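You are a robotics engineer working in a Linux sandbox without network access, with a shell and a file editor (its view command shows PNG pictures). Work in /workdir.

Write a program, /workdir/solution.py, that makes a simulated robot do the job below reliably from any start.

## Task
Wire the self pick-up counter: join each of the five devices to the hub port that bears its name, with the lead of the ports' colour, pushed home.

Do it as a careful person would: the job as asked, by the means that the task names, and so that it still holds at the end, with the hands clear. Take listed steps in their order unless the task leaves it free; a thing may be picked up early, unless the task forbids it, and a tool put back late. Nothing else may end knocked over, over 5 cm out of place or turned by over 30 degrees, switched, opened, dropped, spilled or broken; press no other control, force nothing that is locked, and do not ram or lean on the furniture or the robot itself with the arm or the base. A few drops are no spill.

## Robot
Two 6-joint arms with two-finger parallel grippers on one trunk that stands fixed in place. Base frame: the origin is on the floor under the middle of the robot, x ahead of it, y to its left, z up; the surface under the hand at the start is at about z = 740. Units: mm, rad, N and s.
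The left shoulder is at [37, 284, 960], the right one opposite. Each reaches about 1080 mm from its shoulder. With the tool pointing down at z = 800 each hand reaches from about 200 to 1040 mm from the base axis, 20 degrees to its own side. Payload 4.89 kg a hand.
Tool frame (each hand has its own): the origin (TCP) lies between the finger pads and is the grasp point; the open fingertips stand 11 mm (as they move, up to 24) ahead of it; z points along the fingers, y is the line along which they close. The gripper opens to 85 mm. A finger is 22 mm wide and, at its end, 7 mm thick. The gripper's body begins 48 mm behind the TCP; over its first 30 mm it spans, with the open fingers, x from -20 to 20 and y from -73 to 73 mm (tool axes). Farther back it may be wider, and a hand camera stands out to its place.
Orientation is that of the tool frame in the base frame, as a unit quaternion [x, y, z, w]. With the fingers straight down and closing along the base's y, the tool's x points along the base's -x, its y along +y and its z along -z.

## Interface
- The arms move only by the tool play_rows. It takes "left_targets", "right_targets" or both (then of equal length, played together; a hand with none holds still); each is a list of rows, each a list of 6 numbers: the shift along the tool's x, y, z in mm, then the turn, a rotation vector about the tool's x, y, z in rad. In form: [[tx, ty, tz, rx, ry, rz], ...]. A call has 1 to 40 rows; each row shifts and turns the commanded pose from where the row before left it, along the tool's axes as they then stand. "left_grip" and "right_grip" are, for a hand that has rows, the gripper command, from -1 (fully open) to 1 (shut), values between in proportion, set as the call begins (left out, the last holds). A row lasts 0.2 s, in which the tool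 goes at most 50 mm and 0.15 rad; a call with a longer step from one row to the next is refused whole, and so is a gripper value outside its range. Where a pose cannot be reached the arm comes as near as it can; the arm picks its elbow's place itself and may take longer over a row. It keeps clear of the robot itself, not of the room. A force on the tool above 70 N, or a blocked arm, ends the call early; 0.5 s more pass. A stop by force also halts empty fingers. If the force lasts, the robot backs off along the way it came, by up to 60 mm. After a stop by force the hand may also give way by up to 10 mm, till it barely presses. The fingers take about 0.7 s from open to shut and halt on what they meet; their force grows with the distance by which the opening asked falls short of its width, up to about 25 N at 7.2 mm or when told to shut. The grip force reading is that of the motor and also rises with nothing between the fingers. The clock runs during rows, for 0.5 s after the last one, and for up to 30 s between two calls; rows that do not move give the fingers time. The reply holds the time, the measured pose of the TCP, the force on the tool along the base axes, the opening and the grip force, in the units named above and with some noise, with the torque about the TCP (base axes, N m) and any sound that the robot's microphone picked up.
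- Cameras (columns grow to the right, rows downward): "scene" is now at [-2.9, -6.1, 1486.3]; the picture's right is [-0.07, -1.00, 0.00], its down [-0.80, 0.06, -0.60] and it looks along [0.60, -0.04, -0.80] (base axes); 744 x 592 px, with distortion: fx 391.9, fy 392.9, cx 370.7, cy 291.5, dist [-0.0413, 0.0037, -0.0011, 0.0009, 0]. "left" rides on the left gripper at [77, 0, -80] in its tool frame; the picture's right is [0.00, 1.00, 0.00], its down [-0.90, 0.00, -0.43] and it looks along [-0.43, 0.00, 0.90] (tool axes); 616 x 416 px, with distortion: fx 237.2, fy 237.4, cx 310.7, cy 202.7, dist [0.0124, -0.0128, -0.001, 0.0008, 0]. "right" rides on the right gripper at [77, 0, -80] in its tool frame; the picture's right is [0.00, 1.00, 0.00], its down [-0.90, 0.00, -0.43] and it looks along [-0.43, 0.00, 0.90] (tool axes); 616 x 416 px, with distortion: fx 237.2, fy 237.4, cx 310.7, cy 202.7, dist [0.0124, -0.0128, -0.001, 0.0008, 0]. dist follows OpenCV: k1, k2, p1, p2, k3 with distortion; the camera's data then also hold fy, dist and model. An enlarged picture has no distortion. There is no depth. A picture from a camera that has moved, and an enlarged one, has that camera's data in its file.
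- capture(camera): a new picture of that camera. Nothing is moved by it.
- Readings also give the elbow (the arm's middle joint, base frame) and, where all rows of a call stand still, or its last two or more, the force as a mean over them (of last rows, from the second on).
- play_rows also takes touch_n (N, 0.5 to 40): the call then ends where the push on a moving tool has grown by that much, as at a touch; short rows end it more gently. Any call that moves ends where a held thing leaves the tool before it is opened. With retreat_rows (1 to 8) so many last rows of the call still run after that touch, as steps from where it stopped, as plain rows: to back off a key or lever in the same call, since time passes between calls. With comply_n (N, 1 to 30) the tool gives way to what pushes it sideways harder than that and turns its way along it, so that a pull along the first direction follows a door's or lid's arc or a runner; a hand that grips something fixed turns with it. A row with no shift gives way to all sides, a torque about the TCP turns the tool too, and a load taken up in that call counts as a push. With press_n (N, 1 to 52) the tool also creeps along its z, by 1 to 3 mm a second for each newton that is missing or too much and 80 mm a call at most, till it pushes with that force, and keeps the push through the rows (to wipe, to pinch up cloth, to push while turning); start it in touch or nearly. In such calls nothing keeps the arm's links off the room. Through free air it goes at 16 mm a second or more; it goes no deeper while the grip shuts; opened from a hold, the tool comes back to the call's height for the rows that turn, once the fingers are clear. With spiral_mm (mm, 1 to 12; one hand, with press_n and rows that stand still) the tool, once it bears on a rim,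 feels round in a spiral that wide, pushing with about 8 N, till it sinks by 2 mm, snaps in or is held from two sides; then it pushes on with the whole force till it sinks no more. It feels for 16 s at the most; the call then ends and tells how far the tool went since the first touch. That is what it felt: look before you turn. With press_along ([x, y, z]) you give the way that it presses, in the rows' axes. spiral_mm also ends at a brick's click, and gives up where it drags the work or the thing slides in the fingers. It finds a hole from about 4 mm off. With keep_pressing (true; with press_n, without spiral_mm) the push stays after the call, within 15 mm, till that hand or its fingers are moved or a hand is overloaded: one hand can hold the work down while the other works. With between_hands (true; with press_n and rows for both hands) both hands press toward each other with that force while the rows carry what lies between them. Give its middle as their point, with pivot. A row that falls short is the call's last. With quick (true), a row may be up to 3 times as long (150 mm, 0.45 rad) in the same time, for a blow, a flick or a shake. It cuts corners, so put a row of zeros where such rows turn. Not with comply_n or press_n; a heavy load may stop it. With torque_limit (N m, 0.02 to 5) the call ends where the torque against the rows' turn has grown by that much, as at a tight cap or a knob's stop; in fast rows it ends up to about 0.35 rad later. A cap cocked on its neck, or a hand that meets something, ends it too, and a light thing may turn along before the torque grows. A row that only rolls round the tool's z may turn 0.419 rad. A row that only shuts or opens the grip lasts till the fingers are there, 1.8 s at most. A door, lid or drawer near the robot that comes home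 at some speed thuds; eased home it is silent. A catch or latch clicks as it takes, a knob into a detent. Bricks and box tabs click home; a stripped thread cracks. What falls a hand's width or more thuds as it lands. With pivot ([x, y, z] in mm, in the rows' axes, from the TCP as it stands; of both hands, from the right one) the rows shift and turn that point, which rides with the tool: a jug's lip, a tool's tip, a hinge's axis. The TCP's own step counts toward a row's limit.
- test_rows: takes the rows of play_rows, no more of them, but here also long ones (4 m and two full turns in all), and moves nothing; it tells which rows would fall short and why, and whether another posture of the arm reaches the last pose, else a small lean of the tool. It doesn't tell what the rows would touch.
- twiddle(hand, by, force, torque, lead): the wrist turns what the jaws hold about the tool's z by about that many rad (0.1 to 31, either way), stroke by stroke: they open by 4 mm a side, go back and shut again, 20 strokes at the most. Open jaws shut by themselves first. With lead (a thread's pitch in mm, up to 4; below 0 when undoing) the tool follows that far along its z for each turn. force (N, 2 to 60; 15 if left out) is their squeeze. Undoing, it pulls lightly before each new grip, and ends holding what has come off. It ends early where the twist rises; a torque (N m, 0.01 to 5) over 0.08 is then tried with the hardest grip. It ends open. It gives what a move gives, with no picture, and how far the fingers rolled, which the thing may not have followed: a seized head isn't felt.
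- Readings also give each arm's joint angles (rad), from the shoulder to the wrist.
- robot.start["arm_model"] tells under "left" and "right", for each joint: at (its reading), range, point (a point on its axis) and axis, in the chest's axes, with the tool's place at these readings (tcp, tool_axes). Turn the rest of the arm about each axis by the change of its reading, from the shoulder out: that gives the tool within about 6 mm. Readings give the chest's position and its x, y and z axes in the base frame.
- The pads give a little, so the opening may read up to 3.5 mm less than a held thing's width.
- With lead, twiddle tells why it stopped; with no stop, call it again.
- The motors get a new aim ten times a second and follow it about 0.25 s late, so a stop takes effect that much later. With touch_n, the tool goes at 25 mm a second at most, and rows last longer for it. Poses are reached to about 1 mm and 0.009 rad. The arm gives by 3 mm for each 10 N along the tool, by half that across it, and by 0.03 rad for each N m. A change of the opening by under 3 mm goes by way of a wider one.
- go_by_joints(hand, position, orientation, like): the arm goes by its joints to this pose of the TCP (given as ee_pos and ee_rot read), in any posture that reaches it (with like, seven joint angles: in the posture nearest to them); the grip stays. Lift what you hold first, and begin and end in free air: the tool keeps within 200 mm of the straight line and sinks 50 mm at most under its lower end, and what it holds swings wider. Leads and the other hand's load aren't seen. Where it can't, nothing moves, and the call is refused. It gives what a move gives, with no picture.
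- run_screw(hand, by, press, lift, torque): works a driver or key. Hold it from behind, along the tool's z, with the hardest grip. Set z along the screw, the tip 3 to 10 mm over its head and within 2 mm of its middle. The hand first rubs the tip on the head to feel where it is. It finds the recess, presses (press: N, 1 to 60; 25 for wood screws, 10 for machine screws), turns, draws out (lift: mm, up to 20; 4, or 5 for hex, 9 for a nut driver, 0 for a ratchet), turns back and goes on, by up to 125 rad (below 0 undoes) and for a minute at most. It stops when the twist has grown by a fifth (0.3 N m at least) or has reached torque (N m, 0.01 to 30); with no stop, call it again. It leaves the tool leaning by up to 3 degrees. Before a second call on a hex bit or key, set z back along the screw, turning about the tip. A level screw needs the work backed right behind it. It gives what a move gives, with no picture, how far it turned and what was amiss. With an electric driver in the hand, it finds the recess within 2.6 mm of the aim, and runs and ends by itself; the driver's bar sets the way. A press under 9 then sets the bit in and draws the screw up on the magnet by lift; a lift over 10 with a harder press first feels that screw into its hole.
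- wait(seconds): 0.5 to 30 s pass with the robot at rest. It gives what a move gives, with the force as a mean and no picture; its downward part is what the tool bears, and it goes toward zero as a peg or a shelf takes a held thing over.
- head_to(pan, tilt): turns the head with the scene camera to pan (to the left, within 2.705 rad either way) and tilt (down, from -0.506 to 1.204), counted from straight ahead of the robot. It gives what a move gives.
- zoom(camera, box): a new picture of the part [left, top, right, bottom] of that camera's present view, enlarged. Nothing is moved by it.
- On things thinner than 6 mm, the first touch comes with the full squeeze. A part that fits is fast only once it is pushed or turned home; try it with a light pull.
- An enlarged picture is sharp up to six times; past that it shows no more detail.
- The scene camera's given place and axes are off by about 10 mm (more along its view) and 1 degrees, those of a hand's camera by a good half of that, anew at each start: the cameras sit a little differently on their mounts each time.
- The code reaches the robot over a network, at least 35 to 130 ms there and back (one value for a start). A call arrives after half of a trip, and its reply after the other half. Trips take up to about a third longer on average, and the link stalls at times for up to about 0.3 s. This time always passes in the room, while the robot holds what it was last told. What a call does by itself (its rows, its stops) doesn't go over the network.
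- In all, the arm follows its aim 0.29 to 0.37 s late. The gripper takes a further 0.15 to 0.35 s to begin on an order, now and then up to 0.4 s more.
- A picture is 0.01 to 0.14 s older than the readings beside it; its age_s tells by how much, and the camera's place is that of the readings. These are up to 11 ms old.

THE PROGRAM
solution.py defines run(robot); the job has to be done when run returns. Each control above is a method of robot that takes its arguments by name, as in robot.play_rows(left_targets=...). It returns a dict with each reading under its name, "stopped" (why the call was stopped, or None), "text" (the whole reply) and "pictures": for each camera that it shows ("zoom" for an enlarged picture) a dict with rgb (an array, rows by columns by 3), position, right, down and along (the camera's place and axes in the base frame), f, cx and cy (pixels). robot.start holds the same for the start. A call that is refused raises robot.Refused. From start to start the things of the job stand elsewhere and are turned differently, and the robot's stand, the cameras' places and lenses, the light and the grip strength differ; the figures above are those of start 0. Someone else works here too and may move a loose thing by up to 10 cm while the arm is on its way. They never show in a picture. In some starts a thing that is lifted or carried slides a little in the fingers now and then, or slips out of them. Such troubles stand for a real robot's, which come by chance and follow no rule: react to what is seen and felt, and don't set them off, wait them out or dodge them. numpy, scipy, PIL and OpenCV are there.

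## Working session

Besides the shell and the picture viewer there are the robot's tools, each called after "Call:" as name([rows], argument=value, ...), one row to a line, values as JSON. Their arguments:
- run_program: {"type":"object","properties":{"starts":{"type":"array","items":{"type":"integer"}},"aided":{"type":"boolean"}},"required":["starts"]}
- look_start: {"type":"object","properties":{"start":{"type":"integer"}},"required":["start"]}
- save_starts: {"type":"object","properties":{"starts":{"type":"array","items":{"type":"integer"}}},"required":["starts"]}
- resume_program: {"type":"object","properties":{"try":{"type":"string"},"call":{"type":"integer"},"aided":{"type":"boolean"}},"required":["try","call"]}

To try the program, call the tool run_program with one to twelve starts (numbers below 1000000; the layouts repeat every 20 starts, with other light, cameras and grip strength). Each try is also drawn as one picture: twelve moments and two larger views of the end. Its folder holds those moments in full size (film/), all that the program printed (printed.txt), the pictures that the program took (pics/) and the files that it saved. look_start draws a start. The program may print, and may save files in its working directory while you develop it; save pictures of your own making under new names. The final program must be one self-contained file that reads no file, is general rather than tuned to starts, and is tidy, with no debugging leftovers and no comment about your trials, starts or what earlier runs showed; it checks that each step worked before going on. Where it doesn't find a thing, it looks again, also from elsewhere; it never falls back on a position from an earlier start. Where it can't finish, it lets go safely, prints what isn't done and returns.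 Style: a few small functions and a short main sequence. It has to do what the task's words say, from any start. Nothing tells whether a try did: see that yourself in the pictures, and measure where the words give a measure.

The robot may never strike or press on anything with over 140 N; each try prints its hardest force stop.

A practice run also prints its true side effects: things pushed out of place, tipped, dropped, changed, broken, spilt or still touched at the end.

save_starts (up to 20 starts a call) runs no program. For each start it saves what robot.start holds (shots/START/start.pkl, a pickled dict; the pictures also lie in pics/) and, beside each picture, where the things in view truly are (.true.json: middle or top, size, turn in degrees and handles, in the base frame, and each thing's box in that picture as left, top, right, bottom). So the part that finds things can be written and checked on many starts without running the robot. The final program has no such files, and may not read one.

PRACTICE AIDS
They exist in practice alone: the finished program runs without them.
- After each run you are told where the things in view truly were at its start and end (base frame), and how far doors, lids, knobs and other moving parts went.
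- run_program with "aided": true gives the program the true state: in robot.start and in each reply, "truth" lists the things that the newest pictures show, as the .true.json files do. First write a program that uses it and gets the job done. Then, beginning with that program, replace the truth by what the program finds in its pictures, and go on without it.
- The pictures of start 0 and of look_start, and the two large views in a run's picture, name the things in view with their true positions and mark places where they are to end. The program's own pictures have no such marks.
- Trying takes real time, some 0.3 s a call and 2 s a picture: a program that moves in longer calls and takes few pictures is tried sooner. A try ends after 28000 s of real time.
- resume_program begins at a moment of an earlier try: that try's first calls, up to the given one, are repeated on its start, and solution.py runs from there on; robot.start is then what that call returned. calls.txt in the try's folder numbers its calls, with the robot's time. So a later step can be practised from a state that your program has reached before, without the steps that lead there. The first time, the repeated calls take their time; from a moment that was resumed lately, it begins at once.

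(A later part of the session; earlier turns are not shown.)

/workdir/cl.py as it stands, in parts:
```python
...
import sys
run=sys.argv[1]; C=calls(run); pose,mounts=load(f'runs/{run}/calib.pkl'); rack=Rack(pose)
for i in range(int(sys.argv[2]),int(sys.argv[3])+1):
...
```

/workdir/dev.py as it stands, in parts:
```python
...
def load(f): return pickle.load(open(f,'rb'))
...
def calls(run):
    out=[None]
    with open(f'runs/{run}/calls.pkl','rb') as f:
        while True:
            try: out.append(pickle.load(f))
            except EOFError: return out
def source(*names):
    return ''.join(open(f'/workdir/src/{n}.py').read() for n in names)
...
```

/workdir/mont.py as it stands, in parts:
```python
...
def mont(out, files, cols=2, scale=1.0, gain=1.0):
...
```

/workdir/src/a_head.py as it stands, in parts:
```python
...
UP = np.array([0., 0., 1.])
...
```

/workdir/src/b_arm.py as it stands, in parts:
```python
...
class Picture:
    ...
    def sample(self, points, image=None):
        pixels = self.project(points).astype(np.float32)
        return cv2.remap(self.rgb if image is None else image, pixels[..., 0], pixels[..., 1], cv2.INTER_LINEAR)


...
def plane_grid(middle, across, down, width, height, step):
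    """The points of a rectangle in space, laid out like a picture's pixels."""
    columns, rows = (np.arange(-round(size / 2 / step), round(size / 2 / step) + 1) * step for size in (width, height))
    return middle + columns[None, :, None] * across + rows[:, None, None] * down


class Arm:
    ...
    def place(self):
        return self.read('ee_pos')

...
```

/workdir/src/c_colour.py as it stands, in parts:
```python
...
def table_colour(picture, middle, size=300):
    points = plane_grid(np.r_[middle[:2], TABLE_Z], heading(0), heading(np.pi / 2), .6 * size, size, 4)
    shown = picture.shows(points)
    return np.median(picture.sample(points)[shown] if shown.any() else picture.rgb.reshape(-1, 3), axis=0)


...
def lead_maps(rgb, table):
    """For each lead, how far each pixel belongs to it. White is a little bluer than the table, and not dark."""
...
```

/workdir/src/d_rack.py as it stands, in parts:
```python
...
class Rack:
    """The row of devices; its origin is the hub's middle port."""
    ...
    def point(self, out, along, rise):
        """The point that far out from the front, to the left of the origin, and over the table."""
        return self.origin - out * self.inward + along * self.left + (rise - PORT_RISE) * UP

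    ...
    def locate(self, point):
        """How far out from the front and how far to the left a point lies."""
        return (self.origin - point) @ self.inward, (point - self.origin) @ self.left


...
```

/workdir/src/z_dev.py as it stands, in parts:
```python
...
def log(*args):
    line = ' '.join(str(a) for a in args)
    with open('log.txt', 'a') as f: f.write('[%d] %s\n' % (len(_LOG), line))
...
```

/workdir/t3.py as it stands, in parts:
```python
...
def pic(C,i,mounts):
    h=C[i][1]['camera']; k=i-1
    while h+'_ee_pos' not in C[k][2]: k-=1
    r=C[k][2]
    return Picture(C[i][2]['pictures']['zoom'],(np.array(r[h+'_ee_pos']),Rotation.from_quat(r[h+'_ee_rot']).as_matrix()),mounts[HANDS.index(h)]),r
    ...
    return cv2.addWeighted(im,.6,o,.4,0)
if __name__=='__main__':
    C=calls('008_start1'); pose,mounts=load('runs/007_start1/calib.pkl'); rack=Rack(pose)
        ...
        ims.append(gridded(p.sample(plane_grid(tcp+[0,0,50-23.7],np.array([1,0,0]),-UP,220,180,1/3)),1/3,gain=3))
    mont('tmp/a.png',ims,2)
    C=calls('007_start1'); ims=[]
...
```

Call:
run_program(starts=[2,3,4,5,8,9,11,12,13,14], aided=true)

```text
start 2: the program ran to its end; ended at 55 s after 29 calls; force stops 0; side effects: none; picture: runs/013_start2/film.png
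truly, at the start (base frame, mm): red lead middle [420.0, 9.0, 743.0]; red plug middle [412.0, 261.0, 746.0], turned 2.0 degrees; red plug middle [430.0, -242.0, 746.0], turned -178.0 degrees; purple lead middle [470.0, -229.0, 742.0]; purple plug middle [483.0, 2.0, 745.0], turned -3.0 degrees; purple plug middle [459.0, -460.0, 745.0], turned 177.0 degrees; yellow lead middle [358.0, -32.0, 743.0]; yellow plug middle [351.0, 211.0, 746.0], turned 1.0 degrees; yellow plug middle [363.0, -275.0, 746.0], turned -179.0 degrees; green lead middle [338.0, -199.0, 742.0]; green plug middle [325.0, 65.0, 745.0], turned 3.0 degrees; green plug middle [350.0, -462.0, 745.0], turned -177.0 degrees; white lead middle [272.0, 33.0, 742.0]; white plug middle [282.0, 293.0, 745.0], turned -2.0 degrees; white plug middle [264.0, -227.0, 745.0], turned 178.0 degrees; battery middle [411.0, -517.0, 767.0], turned -90.0 degrees
truly, at the end (base frame, mm): red lead middle [420.0, 9.0, 743.0]; red plug middle [412.0, 261.0, 746.0], turned 2.0 degrees; red plug middle [430.0, -242.0, 746.0], turned -178.0 degrees; purple lead middle [470.0, -229.0, 742.0]; purple plug middle [483.0, 2.0, 745.0], turned -3.0 degrees; purple plug middle [459.0, -460.0, 745.0], turned 177.0 degrees; yellow lead middle [358.0, -32.0, 743.0]; yellow plug middle [351.0, 211.0, 746.0], turned 1.0 degrees; yellow plug middle [363.0, -275.0, 746.0], turned -179.0 degrees; green lead middle [338.0, -199.0, 742.0]; green plug middle [325.0, 65.0, 745.0], turned 3.0 degrees; green plug middle [350.0, -462.0, 745.0], turned -177.0 degrees; white lead middle [272.0, 33.0, 742.0]; white plug middle [282.0, 293.0, 745.0], turned -2.0 degrees; white plug middle [264.0, -227.0, 745.0], turned 178.0 degrees; battery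 middle [411.0, -517.0, 767.0], turned -90.0 degrees

start 3: the program ran to its end; ended at 55 s after 29 calls; force stops 0; side effects: none; picture: runs/013_start3/film.png
truly, at the start (base frame, mm): red lead middle [483.0, -106.0, 743.0]; red plug middle [488.0, 146.0, 746.0], turned -1.0 degrees; red plug middle [480.0, -358.0, 746.0], turned 179.0 degrees; purple lead middle [425.0, -163.0, 742.0]; purple plug middle [422.0, 68.0, 745.0], turned -1.0 degrees; purple plug middle [419.0, -393.0, 745.0], turned 179.0 degrees; yellow lead middle [394.0, -77.0, 743.0]; yellow plug middle [345.0, 161.0, 746.0], turned 11.0 degrees; yellow plug middle [437.0, -316.0, 747.0], turned -173.0 degrees; green lead middle [340.0, -212.0, 742.0]; green plug middle [328.0, 52.0, 745.0], turned 2.0 degrees; green plug middle [351.0, -475.0, 745.0], turned -178.0 degrees; white lead middle [290.0, -4.0, 742.0]; white plug middle [283.0, 256.0, 745.0], turned 2.0 degrees; white plug middle [299.0, -264.0, 745.0], turned -178.0 degrees; battery middle [411.0, -567.0, 767.0], turned -90.0 degrees
truly, at the end (base frame, mm): red lead middle [483.0, -106.0, 743.0]; red plug middle [488.0, 146.0, 746.0], turned -1.0 degrees; red plug middle [480.0, -358.0, 746.0], turned 179.0 degrees; purple lead middle [425.0, -163.0, 742.0]; purple plug middle [422.0, 68.0, 745.0], turned -1.0 degrees; purple plug middle [419.0, -393.0, 745.0], turned 179.0 degrees; yellow lead middle [394.0, -77.0, 743.0]; yellow plug middle [345.0, 161.0, 746.0], turned 11.0 degrees; yellow plug middle [437.0, -316.0, 747.0], turned -173.0 degrees; green lead middle [340.0, -212.0, 742.0]; green plug middle [328.0, 52.0, 745.0], turned 2.0 degrees; green plug middle [351.0, -475.0, 745.0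], turned -178.0 degrees; white lead middle [290.0, -4.0, 742.0]; white plug middle [283.0, 256.0, 745.0], turned 2.0 degrees; white plug middle [299.0, -264.0, 745.0], turned -178.0 degrees; battery middle [411.0, -567.0, 767.0], turned -90.0 degrees

start 4: the program ran to its end; ended at 53 s after 29 calls; force stops 0; side effects: none; picture: runs/013_start4/film.png
truly, at the start (base frame, mm): red lead middle [439.0, -20.0, 743.0]; red plug middle [438.0, 225.0, 746.0], turned 0.0 degrees; red plug middle [454.0, -258.0, 746.0], turned -158.0 degrees; purple lead middle [417.0, -156.0, 744.0]; purple plug middle [402.0, 67.0, 745.0], turned -11.0 degrees; purple plug middle [437.0, -382.0, 745.0], turned 177.0 degrees; yellow lead middle [400.0, 53.0, 743.0]; yellow plug middle [426.0, 294.0, 746.0], turned -6.0 degrees; yellow plug middle [377.0, -190.0, 746.0], turned 174.0 degrees; green lead middle [359.0, -105.0, 742.0]; green plug middle [397.0, 156.0, 745.0], turned -8.0 degrees; green plug middle [319.0, -366.0, 745.0], turned 172.0 degrees; white lead middle [295.0, 26.0, 742.0]; white plug middle [297.0, 286.0, 745.0], turned 0.0 degrees; white plug middle [296.0, -235.0, 745.0], turned 180.0 degrees; battery middle [411.0, -517.0, 767.0], turned -90.0 degrees
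truly, at the end (base frame, mm): red lead middle [439.0, -20.0, 743.0]; red plug middle [438.0, 225.0, 746.0], turned 0.0 degrees; red plug middle [454.0, -258.0, 746.0], turned -158.0 degrees; purple lead middle [417.0, -156.0, 744.0]; purple plug middle [402.0, 67.0, 745.0], turned -11.0 degrees; purple plug middle [437.0, -382.0, 745.0], turned 177.0 degrees; yellow lead middle [400.0, 53.0, 743.0]; yellow plug middle [426.0, 294.0, 746.0], turned -6.0 degrees; yellow plug middle [377.0, -190.0, 746.0], turned 174.0 degrees; green lead middle [359.0, -105.0, 742.0]; green plug middle [397.0, 156.0, 745.0], turned -8.0 degrees; green plug middle [319.0, -366.0, 745.0], turned 172.0 degrees; white lead middle [295.0, 26.0, 742.0]; white plug middle [297.0, 286.0, 745.0], turned 0.0 degrees; white plug middle [296.0, -235.0, 745.0], turned 180.0 degrees; battery middle [411.0, -517.0, 767.0], turned -90.0 degrees

start 5: the program ran to its end; ended at 54 s after 29 calls; force stops 0; side effects: none; picture: runs/013_start5/film.png
truly, at the start (base frame, mm): red lead middle [575.0, -45.0, 744.0]; red plug middle [603.0, 199.0, 746.0], turned 5.0 degrees; red plug middle [560.0, -284.0, 746.0], turned -162.0 degrees; purple lead middle [578.0, -153.0, 742.0]; purple plug middle [577.0, 78.0, 745.0], turned 0.0 degrees; purple plug middle [582.0, -384.0, 745.0], turned -179.0 degrees; yellow lead middle [517.0, 33.0, 743.0]; yellow plug middle [522.0, 276.0, 746.0], turned -1.0 degrees; yellow plug middle [510.0, -211.0, 746.0], turned 179.0 degrees; green lead middle [440.0, -12.0, 742.0]; green plug middle [467.0, 251.0, 745.0], turned -6.0 degrees; green plug middle [411.0, -274.0, 745.0], turned 174.0 degrees; white lead middle [541.0, -43.0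, 742.0]; white plug middle [558.0, 217.0, 745.0], turned -4.0 degrees; white plug middle [526.0, -303.0, 745.0], turned 176.0 degrees; battery middle [561.0, -517.0, 767.0], turned -90.0 degrees
truly, at the end (base frame, mm): red lead middle [575.0, -45.0, 744.0]; red plug middle [603.0, 199.0, 746.0], turned 5.0 degrees; red plug middle [560.0, -284.0, 746.0], turned -162.0 degrees; purple lead middle [578.0, -153.0, 742.0]; purple plug middle [577.0, 78.0, 745.0], turned 0.0 degrees; purple plug middle [582.0, -384.0, 745.0], turned -179.0 degrees; yellow lead middle [517.0, 33.0, 743.0]; yellow plug middle [522.0, 276.0, 746.0], turned -1.0 degrees; yellow plug middle [510.0, -211.0, 746.0], turned 179.0 degrees; green lead middle [440.0, -12.0, 742.0]; green plug middle [467.0, 251.0, 745.0], turned -6.0 degrees; green plug middle [411.0, -274.0, 745.0], turned 174.0 degrees; white lead middle [541.0, -43.0, 742.0]; white plug middle [558.0, 217.0, 745.0], turned -4.0 degrees; white plug middle [526.0, -303.0, 745.0], turned 176.0 degrees; battery middle [561.0, -517.0, 767.0], turned -90.0 degrees

start 8: the program ran to its end; ended at 53 s after 29 calls; force stops 0; side effects: none; picture: runs/013_start8/film.png
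truly, at the start (base frame, mm): red lead middle [500.0, -11.0, 743.0]; red plug middle [531.0, 237.0, 746.0], turned -7.0 degrees; red plug middle [472.0, -258.0, 746.0], turned 178.0 degrees; purple lead middle [504.0, -44.0, 742.0]; purple plug middle [469.0, 182.0, 745.0], turned 5.0 degrees; purple plug middle [530.0, -272.0, 745.0], turned -179.0 degrees; yellow lead middle [406.0, -57.0, 744.0]; yellow plug middle [403.0, 187.0, 746.0], turned -1.0 degrees; yellow plug middle [386.0, -298.0, 747.0], turned 168.0 degrees; green lead middle [406.0, -190.0, 742.0]; green plug middle [368.0, 72.0, 745.0], turned 8.0 degrees; green plug middle [443.0, -451.0, 745.0], turned -172.0 degrees; white lead middle [322.0, -33.0, 742.0]; white plug middle [326.0, 227.0, 745.0], turned -1.0 degrees; white plug middle [320.0, -294.0, 745.0], turned 179.0 degrees; battery middle [461.0, -517.0, 767.0], turned -90.0 degrees
truly, at the end (base frame, mm): red lead middle [500.0, -11.0, 743.0]; red plug middle [531.0, 237.0, 746.0], turned -7.0 degrees; red plug middle [472.0, -258.0, 746.0], turned 178.0 degrees; purple lead middle [504.0, -44.0, 742.0]; purple plug middle [469.0, 182.0, 745.0], turned 5.0 degrees; purple plug middle [530.0, -272.0, 745.0], turned -179.0 degrees; yellow lead middle [406.0, -57.0, 744.0]; yellow plug middle [403.0, 187.0, 746.0], turned -1.0 degrees; yellow plug middle [386.0, -298.0, 747.0], turned 168.0 degrees; green lead middle [406.0, -190.0, 742.0]; green plug middle [368.0, 72.0, 745.0], turned 8.0 degrees; green plug middle [443.0, -451.0, 745.0], turned -172.0 degrees; white lead middle [322.0, -33.0, 742.0]; white plug middle [326.0, 227.0, 745.0], turned -1.0 degrees; white plug middle [320.0, -294.0, 745.0], turned 179.0 degrees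; battery middle [461.0, -517.0, 767.0], turned -90.0 degrees

start 9: the program ran to its end; ended at 54 s after 29 calls; force stops 0; side effects: none; picture: runs/013_start9/film.png
truly, at the start (base frame, mm): red lead middle [555.0, 50.0, 743.0]; red plug middle [524.0, 299.0, 746.0], turned 7.0 degrees; red plug middle [588.0, -200.0, 746.0], turned -173.0 degrees; purple lead middle [494.0, -122.0, 742.0]; purple plug middle [519.0, 109.0, 745.0], turned -6.0 degrees; purple plug middle [470.0, -352.0, 745.0], turned 174.0 degrees; yellow lead middle [459.0, 97.0, 743.0]; yellow plug middle [432.0, 339.0, 746.0], turned 6.0 degrees; yellow plug middle [481.0, -145.0, 746.0], turned -174.0 degrees; green lead middle [412.0, -57.0, 742.0]; green plug middle [434.0, 199.0, 745.0], turned 10.0 degrees; green plug middle [389.0, -314.0, 745.0], turned -179.0 degrees; white lead middle [403.0, 8.0, 743.0]; white plug middle [378.0, 266.0, 745.0], turned 6.0 degrees; white plug middle [452.0, -248.0, 745.0], turned -172.0 degrees; battery middle [511.0, -467.0, 767.0], turned -90.0 degrees
truly, at the end (base frame, mm): red lead middle [555.0, 50.0, 743.0]; red plug middle [524.0, 299.0, 746.0], turned 7.0 degrees; red plug middle [588.0, -200.0, 746.0], turned -173.0 degrees; purple lead middle [494.0, -122.0, 742.0]; purple plug middle [519.0, 109.0, 745.0], turned -6.0 degrees; purple plug middle [470.0, -352.0, 745.0], turned 174.0 degrees; yellow lead middle [459.0, 97.0, 743.0]; yellow plug middle [432.0, 339.0, 746.0], turned 6.0 degrees; yellow plug middle [481.0, -145.0, 746.0], turned -174.0 degrees; green lead middle [412.0, -57.0, 742.0]; green plug middle [434.0, 199.0, 745.0], turned 10.0 degrees; green plug middle [389.0, -314.0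, 745.0], turned -179.0 degrees; white lead middle [403.0, 8.0, 743.0]; white plug middle [378.0, 266.0, 745.0], turned 6.0 degrees; white plug middle [452.0, -248.0, 745.0], turned -172.0 degrees; battery middle [511.0, -467.0, 767.0], turned -90.0 degrees

start 11: the program ran to its end; ended at 52 s after 29 calls; force stops 0; side effects: none; picture: runs/013_start11/film.png
truly, at the start (base frame, mm): red lead middle [453.0, 56.0, 743.0]; red plug middle [422.0, 305.0, 746.0], turned 7.0 degrees; red plug middle [486.0, -194.0, 746.0], turned -173.0 degrees; purple lead middle [419.0, -132.0, 742.0]; purple plug middle [407.0, 99.0, 745.0], turned 3.0 degrees; purple plug middle [433.0, -363.0, 745.0], turned -177.0 degrees; yellow lead middle [346.0, -20.0, 744.0]; yellow plug middle [328.0, 219.0, 746.0], turned -11.0 degrees; yellow plug middle [375.0, -257.0, 746.0], turned 177.0 degrees; green lead middle [357.0, -73.0, 742.0]; green plug middle [401.0, 187.0, 745.0], turned -10.0 degrees; green plug middle [313.0, -332.0, 745.0], turned 171.0 degrees; white lead middle [281.0, 3.0, 742.0]; white plug middle [274.0, 263.0, 745.0], turned 2.0 degrees; white plug middle [289.0, -257.0, 745.0], turned -178.0 degrees; battery middle [411.0, -517.0, 767.0], turned -90.0 degrees
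truly, at the end (base frame, mm): red lead middle [453.0, 56.0, 743.0]; red plug middle [422.0, 305.0, 746.0], turned 7.0 degrees; red plug middle [486.0, -194.0, 746.0], turned -173.0 degrees; purple lead middle [419.0, -132.0, 742.0]; purple plug middle [407.0, 99.0, 745.0], turned 3.0 degrees; purple plug middle [433.0, -363.0, 745.0], turned -177.0 degrees; yellow lead middle [346.0, -20.0, 744.0]; yellow plug middle [328.0, 219.0, 746.0], turned -11.0 degrees; yellow plug middle [375.0, -257.0, 746.0], turned 177.0 degrees; green lead middle [357.0, -73.0, 742.0]; green plug middle [401.0, 187.0, 745.0], turned -10.0 degrees; green plug middle [313.0, -332.0, 745.0], turned 171.0 degrees; white lead middle [281.0, 3.0, 742.0]; white plug middle [274.0, 263.0, 745.0], turned 2.0 degrees; white plug middle [289.0, -257.0, 745.0], turned -178.0 degrees; battery middle [411.0, -517.0, 767.0], turned -90.0 degrees

start 12: the program ran to its end; ended at 56 s after 29 calls; force stops 0; side effects: none; picture: runs/013_start12/film.png
truly, at the start (base frame, mm): red lead middle [482.0, 113.0, 743.0]; red plug middle [473.0, 365.0, 746.0], turned 2.0 degrees; red plug middle [491.0, -138.0, 746.0], turned -178.0 degrees; purple lead middle [460.0, 43.0, 742.0]; purple plug middle [461.0, 274.0, 745.0], turned 0.0 degrees; purple plug middle [460.0, -189.0, 745.0], turned 180.0 degrees; yellow lead middle [414.0, 138.0, 743.0]; yellow plug middle [428.0, 381.0, 746.0], turned -3.0 degrees; yellow plug middle [399.0, -106.0, 746.0], turned 177.0 degrees; green lead middle [350.0, -3.0, 744.0]; green plug middle [368.0, 257.0, 746.0], turned -18.0 degrees; green plug middle [365.0, -262.0, 745.0], turned 179.0 degrees; white lead middle [343.0, 107.0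, 744.0]; white plug middle [370.0, 365.0, 745.0], turned -2.0 degrees; white plug middle [357.0, -147.0, 747.0], turned -168.0 degrees; battery middle [461.0, -417.0, 767.0], turned -90.0 degrees
truly, at the end (base frame, mm): red lead middle [482.0, 113.0, 743.0]; red plug middle [473.0, 365.0, 746.0], turned 2.0 degrees; red plug middle [491.0, -138.0, 746.0], turned -178.0 degrees; purple lead middle [460.0, 43.0, 742.0]; purple plug middle [461.0, 274.0, 745.0], turned 0.0 degrees; purple plug middle [460.0, -189.0, 745.0], turned 180.0 degrees; yellow lead middle [414.0, 138.0, 743.0]; yellow plug middle [428.0, 381.0, 746.0], turned -3.0 degrees; yellow plug middle [399.0, -106.0, 746.0], turned 177.0 degrees; green lead middle [350.0, -3.0, 744.0]; green plug middle [368.0, 257.0, 746.0], turned -18.0 degrees; green plug middle [365.0, -262.0, 745.0], turned 179.0 degrees; white lead middle [343.0, 107.0, 744.0]; white plug middle [370.0, 365.0, 745.0], turned -2.0 degrees; white plug middle [357.0, -147.0, 747.0], turned -168.0 degrees; battery middle [461.0, -417.0, 767.0], turned -90.0 degrees

start 13: the program ran to its end; ended at 52 s after 29 calls; force stops 0; side effects: none; picture: runs/013_start13/film.png
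truly, at the start (base frame, mm): red lead middle [554.0, 46.0, 743.0]; red plug middle [541.0, 298.0, 746.0], turned 3.0 degrees; red plug middle [561.0, -206.0, 746.0], turned 179.0 degrees; purple lead middle [557.0, -129.0, 742.0]; purple plug middle [527.0, 100.0, 745.0], turned 8.0 degrees; purple plug middle [589.0, -358.0, 745.0], turned -172.0 degrees; yellow lead middle [479.0, -25.0, 743.0]; yellow plug middle [495.0, 217.0, 746.0], turned 1.0 degrees; yellow plug middle [460.0, -267.0, 746.0], turned 176.0 degrees; green lead middle [513.0, -137.0, 743.0]; green plug middle [484.0, 126.0, 746.0], turned 10.0 degrees; green plug middle [538.0, -400.0, 745.0], turned -174.0 degrees; white lead middle [411.0, 50.0, 742.0]; white plug middle [415.0, 310.0, 745.0], turned -1.0 degrees; white plug middle [409.0, -210.0, 745.0], turned 179.0 degrees; battery middle [511.0, -467.0, 767.0], turned -90.0 degrees
truly, at the end (base frame, mm): red lead middle [554.0, 46.0, 743.0]; red plug middle [541.0, 298.0, 746.0], turned 3.0 degrees; red plug middle [561.0, -206.0, 746.0], turned 179.0 degrees; purple lead middle [557.0, -129.0, 742.0]; purple plug middle [527.0, 100.0, 745.0], turned 8.0 degrees; purple plug middle [589.0, -358.0, 745.0], turned -172.0 degrees; yellow lead middle [479.0, -25.0, 743.0]; yellow plug middle [495.0, 217.0, 746.0], turned 1.0 degrees; yellow plug middle [460.0, -267.0, 746.0], turned 176.0 degrees; green lead middle [513.0, -137.0, 743.0]; green plug middle [484.0, 126.0, 746.0], turned 10.0 degrees; green plug middle [538.0, -400.0, 745.0], turned -174.0 degrees; white lead middle [411.0, 50.0, 742.0]; white plug middle [415.0, 310.0, 745.0], turned -1.0 degrees; white plug middle [409.0, -210.0, 745.0], turned 179.0 degrees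; battery middle [511.0, -467.0, 767.0], turned -90.0 degrees

start 14: the program ran to its end; ended at 52 s after 29 calls; force stops 0; side effects: none; picture: runs/013_start14/film.png
truly, at the start (base frame, mm): red lead middle [516.0, 143.0, 743.0]; red plug middle [537.0, 394.0, 746.0], turned -5.0 degrees; red plug middle [496.0, -108.0, 746.0], turned 175.0 degrees; purple lead middle [473.0, 21.0, 743.0]; purple plug middle [451.0, 252.0, 747.0], turned 5.0 degrees; purple plug middle [499.0, -209.0, 745.0], turned -174.0 degrees; yellow lead middle [438.0, 215.0, 743.0]; yellow plug middle [476.0, 455.0, 746.0], turned -9.0 degrees; yellow plug middle [403.0, -26.0, 746.0], turned 177.0 degrees; green lead middle [380.0, 63.0, 742.0]; green plug middle [397.0, 325.0, 745.0], turned -3.0 degrees; green plug middle [361.0, -198.0, 745.0], turned 178.0 degrees; white lead middle [358.0, 102.0, 743.0]; white plug middle [321.0, 359.0, 745.0], turned 10.0 degrees; white plug middle [419.0, -150.0, 745.0], turned -167.0 degrees; battery middle [461.0, -367.0, 767.0], turned -90.0 degrees
truly, at the end (base frame, mm): red lead middle [516.0, 143.0, 743.0]; red plug middle [537.0, 394.0, 746.0], turned -5.0 degrees; red plug middle [496.0, -108.0, 746.0], turned 175.0 degrees; purple lead middle [473.0, 21.0, 743.0]; purple plug middle [451.0, 252.0, 747.0], turned 5.0 degrees; purple plug middle [499.0, -209.0, 745.0], turned -174.0 degrees; yellow lead middle [438.0, 215.0, 743.0]; yellow plug middle [476.0, 455.0, 746.0], turned -9.0 degrees; yellow plug middle [403.0, -26.0, 746.0], turned 177.0 degrees; green lead middle [380.0, 63.0, 742.0]; green plug middle [397.0, 325.0, 745.0], turned -3.0 degrees; green plug middle [361.0, -198.0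, 745.0], turned 178.0 degrees; white lead middle [358.0, 102.0, 743.0]; white plug middle [321.0, 359.0, 745.0], turned 10.0 degrees; white plug middle [419.0, -150.0, 745.0], turned -167.0 degrees; battery middle [461.0, -367.0, 767.0], turned -90.0 degrees
```

Call:
run_program(starts=[15,17,18,19], aided=true)

```text
start 15: the program ran to its end; ended at 57 s after 29 calls; force stops 0; side effects: none; picture: runs/014_start15/film.png
truly, at the start (base frame, mm): red lead middle [456.0, 149.0, 743.0]; red plug middle [437.0, 400.0, 746.0], turned 5.0 degrees; red plug middle [478.0, -102.0, 746.0], turned -175.0 degrees; purple lead middle [417.0, -34.0, 742.0]; purple plug middle [394.0, 197.0, 745.0], turned 6.0 degrees; purple plug middle [442.0, -263.0, 745.0], turned -174.0 degrees; yellow lead middle [352.0, 161.0, 743.0]; yellow plug middle [329.0, 403.0, 746.0], turned 5.0 degrees; yellow plug middle [373.0, -82.0, 746.0], turned -175.0 degrees; green lead middle [440.0, 70.0, 742.0]; green plug middle [418.0, 334.0, 745.0], turned 5.0 degrees; green plug middle [461.0, -192.0, 745.0], turned -175.0 degrees; white lead middle [274.0, 123.0, 742.0]; white plug middle [281.0, 383.0, 745.0], turned -1.0 degrees; white plug middle [268.0, -137.0, 745.0], turned 179.0 degrees; battery middle [411.0, -367.0, 767.0], turned -90.0 degrees
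truly, at the end (base frame, mm): red lead middle [456.0, 149.0, 743.0]; red plug middle [437.0, 400.0, 746.0], turned 5.0 degrees; red plug middle [478.0, -102.0, 746.0], turned -175.0 degrees; purple lead middle [417.0, -34.0, 742.0]; purple plug middle [394.0, 197.0, 745.0], turned 6.0 degrees; purple plug middle [442.0, -263.0, 745.0], turned -174.0 degrees; yellow lead middle [352.0, 161.0, 743.0]; yellow plug middle [329.0, 403.0, 746.0], turned 5.0 degrees; yellow plug middle [373.0, -82.0, 746.0], turned -175.0 degrees; green lead middle [440.0, 70.0, 742.0]; green plug middle [418.0, 334.0, 745.0], turned 5.0 degrees; green plug middle [461.0, -192.0, 745.0], turned -175.0 degrees; white lead middle [274.0, 123.0, 742.0]; white plug middle [281.0, 383.0, 745.0], turned -1.0 degrees; white plug middle [268.0, -137.0, 745.0], turned 179.0 degrees; battery middle [411.0, -367.0, 767.0], turned -90.0 degrees

start 17: the program ran to its end; ended at 56 s after 29 calls; force stops 0; side effects: none; picture: runs/014_start17/film.png
truly, at the start (base frame, mm): red lead middle [501.0, -19.0, 743.0]; red plug middle [480.0, 232.0, 746.0], turned 11.0 degrees; red plug middle [516.0, -271.0, 746.0], turned -176.0 degrees; purple lead middle [427.0, -141.0, 742.0]; purple plug middle [437.0, 91.0, 745.0], turned -2.0 degrees; purple plug middle [417.0, -372.0, 745.0], turned 178.0 degrees; yellow lead middle [458.0, -11.0, 743.0]; yellow plug middle [433.0, 231.0, 746.0], turned 6.0 degrees; yellow plug middle [481.0, -254.0, 747.0], turned -173.0 degrees; green lead middle [476.0, -184.0, 742.0]; green plug middle [469.0, 78.0, 745.0], turned 3.0 degrees; green plug middle [478.0, -446.0, 745.0], turned 179.0 degrees; white lead middle [342.0, -32.0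, 742.0]; white plug middle [338.0, 228.0, 745.0], turned 1.0 degrees; white plug middle [347.0, -292.0, 745.0], turned -179.0 degrees; battery middle [461.0, -517.0, 767.0], turned -90.0 degrees
truly, at the end (base frame, mm): red lead middle [501.0, -19.0, 743.0]; red plug middle [480.0, 232.0, 746.0], turned 11.0 degrees; red plug middle [516.0, -271.0, 746.0], turned -176.0 degrees; purple lead middle [427.0, -141.0, 742.0]; purple plug middle [437.0, 91.0, 745.0], turned -2.0 degrees; purple plug middle [417.0, -372.0, 745.0], turned 178.0 degrees; yellow lead middle [458.0, -11.0, 743.0]; yellow plug middle [433.0, 231.0, 746.0], turned 6.0 degrees; yellow plug middle [481.0, -254.0, 747.0], turned -173.0 degrees; green lead middle [476.0, -184.0, 742.0]; green plug middle [469.0, 78.0, 745.0], turned 3.0 degrees; green plug middle [478.0, -446.0, 745.0], turned 179.0 degrees; white lead middle [342.0, -32.0, 742.0]; white plug middle [338.0, 228.0, 745.0], turned 1.0 degrees; white plug middle [347.0, -292.0, 745.0], turned -179.0 degrees; battery middle [461.0, -517.0, 767.0], turned -90.0 degrees

start 18: the program ran to its end; ended at 57 s after 29 calls; force stops 0; side effects: none; picture: runs/014_start18/film.png
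truly, at the start (base frame, mm): red lead middle [608.0, 121.0, 743.0]; red plug middle [628.0, 370.0, 746.0], turned -6.0 degrees; red plug middle [592.0, -128.0, 746.0], turned 179.0 degrees; purple lead middle [608.0, 8.0, 742.0]; purple plug middle [642.0, 234.0, 745.0], turned -2.0 degrees; purple plug middle [548.0, -212.0, 745.0], turned 170.0 degrees; yellow lead middle [516.0, 148.0, 743.0]; yellow plug middle [515.0, 392.0, 746.0], turned 0.0 degrees; yellow plug middle [514.0, -95.0, 746.0], turned 180.0 degrees; green lead middle [503.0, -75.0, 742.0]; green plug middle [497.0, 190.0, 745.0], turned 1.0 degrees; green plug middle [507.0, -338.0, 745.0], turned -179.0 degrees; white lead middle [424.0, 81.0, 742.0]; white plug middle [417.0, 341.0, 745.0], turned 2.0 degrees; white plug middle [433.0, -179.0, 745.0], turned -178.0 degrees; battery middle [561.0, -417.0, 767.0], turned -90.0 degrees
truly, at the end (base frame, mm): red lead middle [608.0, 121.0, 743.0]; red plug middle [628.0, 370.0, 746.0], turned -6.0 degrees; red plug middle [592.0, -128.0, 746.0], turned 179.0 degrees; purple lead middle [608.0, 8.0, 742.0]; purple plug middle [642.0, 234.0, 745.0], turned -2.0 degrees; purple plug middle [548.0, -212.0, 745.0], turned 170.0 degrees; yellow lead middle [516.0, 148.0, 743.0]; yellow plug middle [515.0, 392.0, 746.0], turned 0.0 degrees; yellow plug middle [514.0, -95.0, 746.0], turned 180.0 degrees; green lead middle [503.0, -75.0, 742.0]; green plug middle [497.0, 190.0, 745.0], turned 1.0 degrees; green plug middle [507.0, -338.0, 745.0], turned -179.0 degrees; white lead middle [424.0, 81.0, 742.0]; white plug middle [417.0, 341.0, 745.0], turned 2.0 degrees; white plug middle [433.0, -179.0, 745.0], turned -178.0 degrees; battery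 middle [561.0, -417.0, 767.0], turned -90.0 degrees

start 19: the program ran to its end; ended at 55 s after 29 calls; force stops 0; side effects: none; picture: runs/014_start19/film.png
truly, at the start (base frame, mm): red lead middle [441.0, 156.0, 743.0]; red plug middle [404.0, 405.0, 746.0], turned 8.0 degrees; red plug middle [476.0, -94.0, 746.0], turned -172.0 degrees; purple lead middle [381.0, -25.0, 742.0]; purple plug middle [396.0, 206.0, 745.0], turned -5.0 degrees; purple plug middle [363.0, -255.0, 745.0], turned 175.0 degrees; yellow lead middle [433.0, 55.0, 743.0]; yellow plug middle [401.0, 296.0, 746.0], turned 11.0 degrees; yellow plug middle [452.0, -189.0, 746.0], turned -173.0 degrees; green lead middle [331.0, -81.0, 742.0]; green plug middle [311.0, 182.0, 745.0], turned 4.0 degrees; green plug middle [351.0, -345.0, 745.0], turned -173.0 degrees; white lead middle [275.0, 140.0, 742.0]; white plug middle [278.0, 400.0, 745.0], turned -1.0 degrees; white plug middle [274.0, -120.0, 745.0], turned 179.0 degrees; battery middle [411.0, -417.0, 767.0], turned -90.0 degrees
truly, at the end (base frame, mm): red lead middle [441.0, 156.0, 743.0]; red plug middle [404.0, 405.0, 746.0], turned 8.0 degrees; red plug middle [476.0, -94.0, 746.0], turned -172.0 degrees; purple lead middle [381.0, -25.0, 742.0]; purple plug middle [396.0, 206.0, 745.0], turned -5.0 degrees; purple plug middle [363.0, -255.0, 745.0], turned 175.0 degrees; yellow lead middle [433.0, 55.0, 743.0]; yellow plug middle [401.0, 296.0, 746.0], turned 11.0 degrees; yellow plug middle [452.0, -189.0, 746.0], turned -173.0 degrees; green lead middle [331.0, -81.0, 742.0]; green plug middle [311.0, 182.0, 745.0], turned 4.0 degrees; green plug middle [351.0, -345.0, 745.0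], turned -173.0 degrees; white lead middle [275.0, 140.0, 742.0]; white plug middle [278.0, 400.0, 745.0], turned -1.0 degrees; white plug middle [274.0, -120.0, 745.0], turned 179.0 degrees; battery middle [411.0, -417.0, 767.0], turned -90.0 degrees
```

```bash
cd /workdir && cat > t13.py <<'E'
from t3 import *
import sys
exec(source('e_plug'))
def first_runs():
    out={}
    for d in sorted(glob.glob('runs/01*_start*'))+['runs/009_start6']:
        n=int(d.split('start')[1])%20
        out.setdefault(n,d.split('/')[1])
    return dict(sorted(out.items()))
def surveys(run):
    C=calls(run); pose,mounts=load(f'runs/{run}/calib.pkl'); rack=Rack(pose)
    Z=[i for i in range(1,len(C)) if C[i][0]=='zoom' and C[i][1]['box']==[118,0,503,260]]
    return rack,[(Z[k],[pic(C,i,mounts)[0] for i in Z[k:k+2]]) for k in range(0,len(Z)-1,2)]
def mosaic(rack,pics,step=1.5):
    pts=plane_grid(rack.point(140,-45,3),-rack.left,-rack.inward,900,330,step); out=0
    s=rack.locate(pts)[1]; pics=sorted(pics,key=lambda p:-p.place[1]); ims=[]
    for p in pics:
        im=p.sample(pts); ims.append(im*140/table_colour(p,rack.point(150,rack.locate(p.place)[1],0)).mean())
    return np.clip(np.where((s>-20)[...,None],*ims),0,255).astype(np.uint8)[...,::-1].copy()
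if __name__=='__main__':
    ims=[]
    for n,run in first_runs().items():
        if len(sys.argv)>1 and str(n) not in sys.argv[1:]: continue
        rack,S=surveys(run); im=mosaic(rack,S[0][1]); cv2.putText(im,str(n),(4,22),0,.8,(0,255,255),2); ims.append(im)
        print(n,open(f'runs/{run}/log.txt').readline().split('good')[1].strip(),end='; ')
    mont('tmp/a.png',ims,3,1.0)
E
python t13.py
```

```text
0 17 34 [0.21 0.51 0.57]; 1 16 34 [0.21 0.44 0.62]; 2 15 37 [0.3  0.49 0.7 ]; 3 18 37 [0.2  0.34 0.86]; 4 18 36 [0.26 0.66 0.98]; 5 16 34 [0.24 0.51 1.08]; 6 20 40 [0.21 0.58 0.94]; 7 17 38 [0.19 0.38 0.7 ]; 8 18 38 [0.27 0.49 0.66]; 9 19 38 [0.25 0.43 0.76]; 10 15 32 [0.18 0.69 1.15]; 11 15 35 [0.27 0.58 0.65]; 12 16 36 [0.19 0.4  0.63]; 13 19 38 [0.19 0.36 0.5 ]; 14 15 35 [0.15 0.49 1.21]; 15 19 39 [0.2  0.32 0.42]; 16 17 37 [0.27 0.51 0.82]; 17 16 34 [0.3  0.61 1.11]; 18 18 37 [0.26 0.57 1.14]; 19 18 36 [0.23 0.57 0.88]; 
```

View /workdir/tmp/a.png

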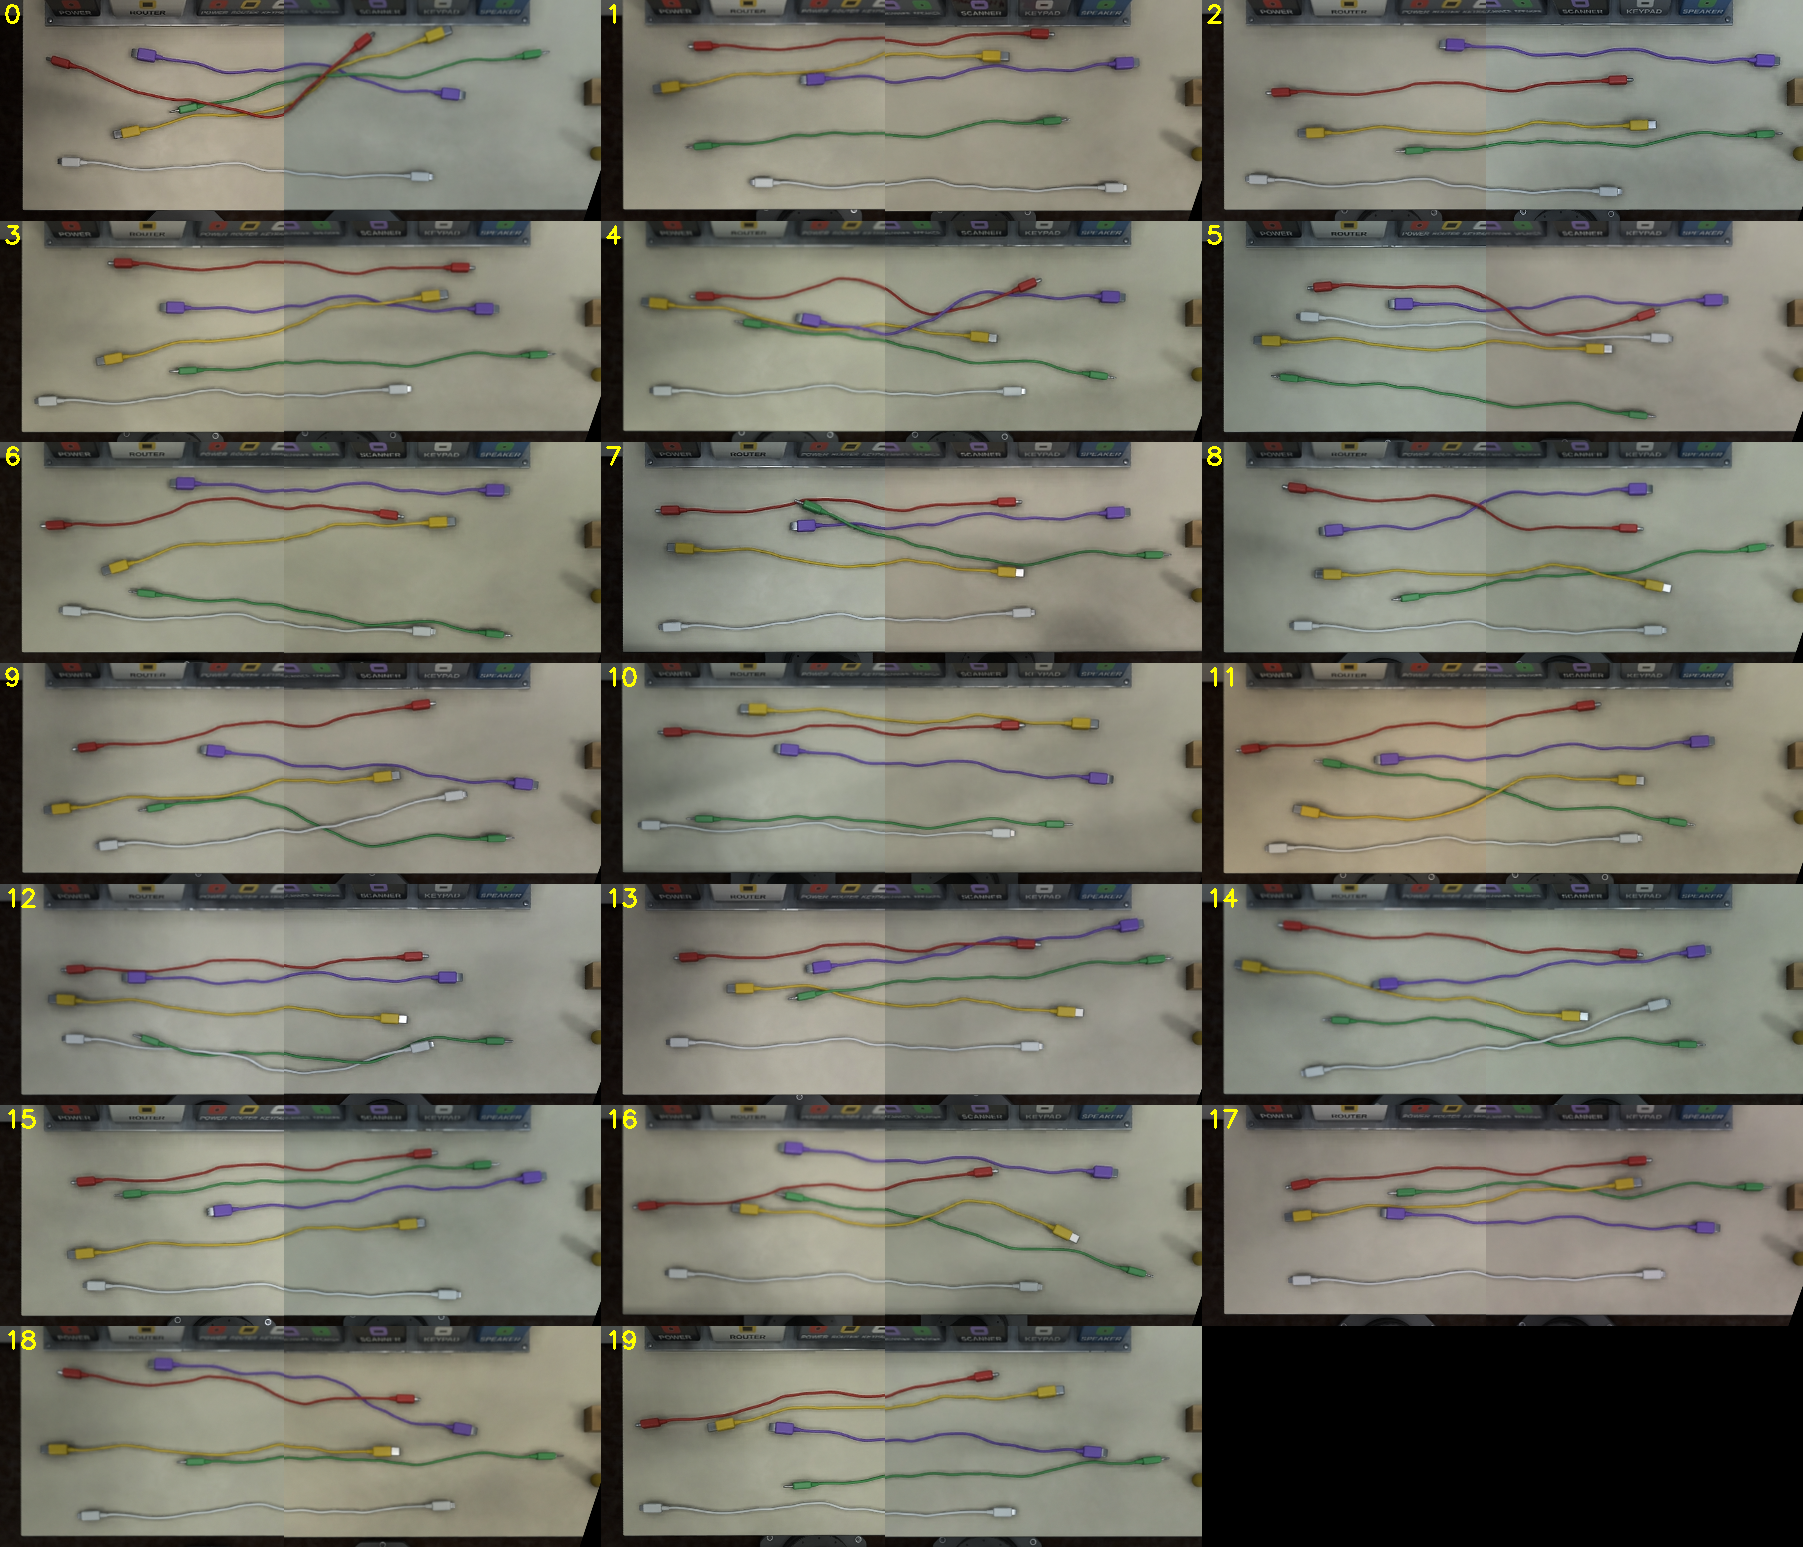

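```bash
cd /workdir && cat > t14.py <<'E'
from t13 import *
def crossings(picture, rack, middle):
    points = plane_grid(middle + 4 * UP, rack.left, rack.inward, 480, 270, 1.)
    maps = lead_maps(picture.sample(points), table_colour(picture, middle))
    masks = {colour: cv2.morphologyEx(np.uint8(match > .5), cv2.MORPH_OPEN, np.ones((2, 2))) for colour, match in maps.items()}
    lines = [cv2.line(np.zeros((41, 41), np.uint8), (0, 20 - rise), (40, 20 + rise), 1) for rise in range(-20, 21, 2)]
    out={}
    for lower, mask in masks.items():
        count, pieces = cv2.connectedComponents(mask)
        big=[k for k in range(1,count) if (pieces==k).sum()>60]
        close=lambda m: np.any([cv2.morphologyEx(np.uint8(m), cv2.MORPH_CLOSE, line) for line in lines],axis=0)
        if len(big)<2: continue
        gaps = close(np.isin(pieces,big)) & ~np.any([close(pieces==k) for k in big],axis=0)
        for upper in masks:
            if upper!=lower: out[lower,upper]=int((gaps*masks[upper]).sum())
    return out,masks
import time
ims=[]
for n,run in first_runs().items():
    rack,S=surveys(run); tot={}
    t0=time.time()
    for p in S[0][1]:
        s=185 if rack.locate(p.place)[1]>0 else -225
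        o,masks=crossings(p,rack,rack.point(150,s,0))
        for k,v in o.items(): tot[k]=max(tot.get(k,0),v)
    print(n,' '.join(f'{u}>{l}:{v}' for (l,u),v in tot.items() if v>0),round(time.time()-t0,1))
E
python t14.py
```

```text
0 red>yellow:50 purple>yellow:11 green>yellow:36 red>purple:23 yellow>purple:26 green>purple:28 red>green:67 yellow>green:11 0.6
1  0.2
2  0.2
3 yellow>purple:47 0.3
4 purple>yellow:56 purple>red:56 red>purple:46 0.4
5 red>purple:22 yellow>white:144 purple>white:122 0.4
6  0.2
7 green>red:26 green>purple:54 0.4
8 red>purple:30 yellow>green:64 0.3
9 white>green:33 0.3
10  0.2
11 yellow>green:32 0.3
12 white>green:91 green>white:105 purple>red:23 0.4
13 red>purple:70 green>yellow:44 0.4
14 yellow>white:69 white>green:39 0.4
15 yellow>white:11 0.3
16 yellow>green:48 0.3
17 yellow>green:66 0.3
18 red>purple:39 0.3
19  0.3
```

```bash
cd /workdir && cat >> src/e_plug.py <<'E'
def spot_crossings(picture, rack, middle):
    """Pairs (upper, lower) of leads that cross: the upper one fills a gap between two pieces of the lower one."""
    points = plane_grid(middle + 4 * UP, rack.left, rack.inward, 480, 270, 1.)
    maps = lead_maps(picture.sample(points), table_colour(picture, middle))
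    lines = [cv2.line(np.zeros((41, 41), np.uint8), (0, 20 - rise), (40, 20 + rise), 1) for rise in range(-20, 21, 2)]

    def bridged(mask):
        return np.any([cv2.morphologyEx(np.uint8(mask), cv2.MORPH_CLOSE, line) for line in lines], axis=0)

    pairs = set()
    for lower, match in maps.items():
        mask = cv2.morphologyEx(np.uint8(match > .5), cv2.MORPH_OPEN, np.ones((2, 2)))
        _, labels, boxes, _ = cv2.connectedComponentsWithStats(mask)
        pieces = [labels == label for label in np.flatnonzero((boxes[:, 2] > 32) & (boxes[:, 4] > 150))[1:]]
        if len(pieces) > 1:
            gaps = bridged(np.any(pieces, axis=0)) & ~np.any([bridged(piece) for piece in pieces], axis=0)
            pairs |= {(upper, lower) for upper in maps if upper != lower and (maps[upper][gaps] > .5).sum() > 18}
    return pairs


E
cat > t14.py <<'E'
from t13 import *
for n,run in first_runs().items():
    rack,S=surveys(run); tot=set()
    for p in S[0][1]:
        s=185 if rack.locate(p.place)[1]>0 else -225
        tot|=spot_crossings(p,rack,rack.point(150,s,0))
    print(n,' '.join(f'{u}>{l}' for (u,l) in tot),end='; ')
E
python t14.py; tail -c 1700 src/e_plug.py | head -12
```

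```text
0 green>yellow yellow>purple red>purple red>green green>purple red>yellow; 1 ; 2 ; 3 yellow>purple; 4 red>purple purple>red purple>yellow; 5 red>purple; 6 ; 7 green>purple; 8 red>purple yellow>green; 9 white>green; 10 ; 11 yellow>green; 12 white>green green>white; 13 green>yellow red>purple; 14 white>green; 15 ; 16 yellow>green; 17 yellow>green; 18 red>purple; 19 ; ]])

    def refine(pose, views, softness):
        return least_squares(misfits, pose, args=(views, softness), x_scale=[1, 1, 1, .05, .05, .1],
                             ftol=1e-3, max_nfev=25)

    coarse = list(patches(1.2))
    fits = [refine(rough.pose + [0, 0, 0, flip, 0, roll], coarse, .45) for flip in (0, np.pi) for roll in (.1, 1.4)]
    fit = refine(min(fits, key=lambda fit: fit.cost).x, list(patches(.5)), .25)
    return Plug(colour, fit.x, np.sum(np.maximum(fit.fun[:-3], 0) ** 2) * .5 ** 2 / (len(pictures) * BLOCK * width))
```

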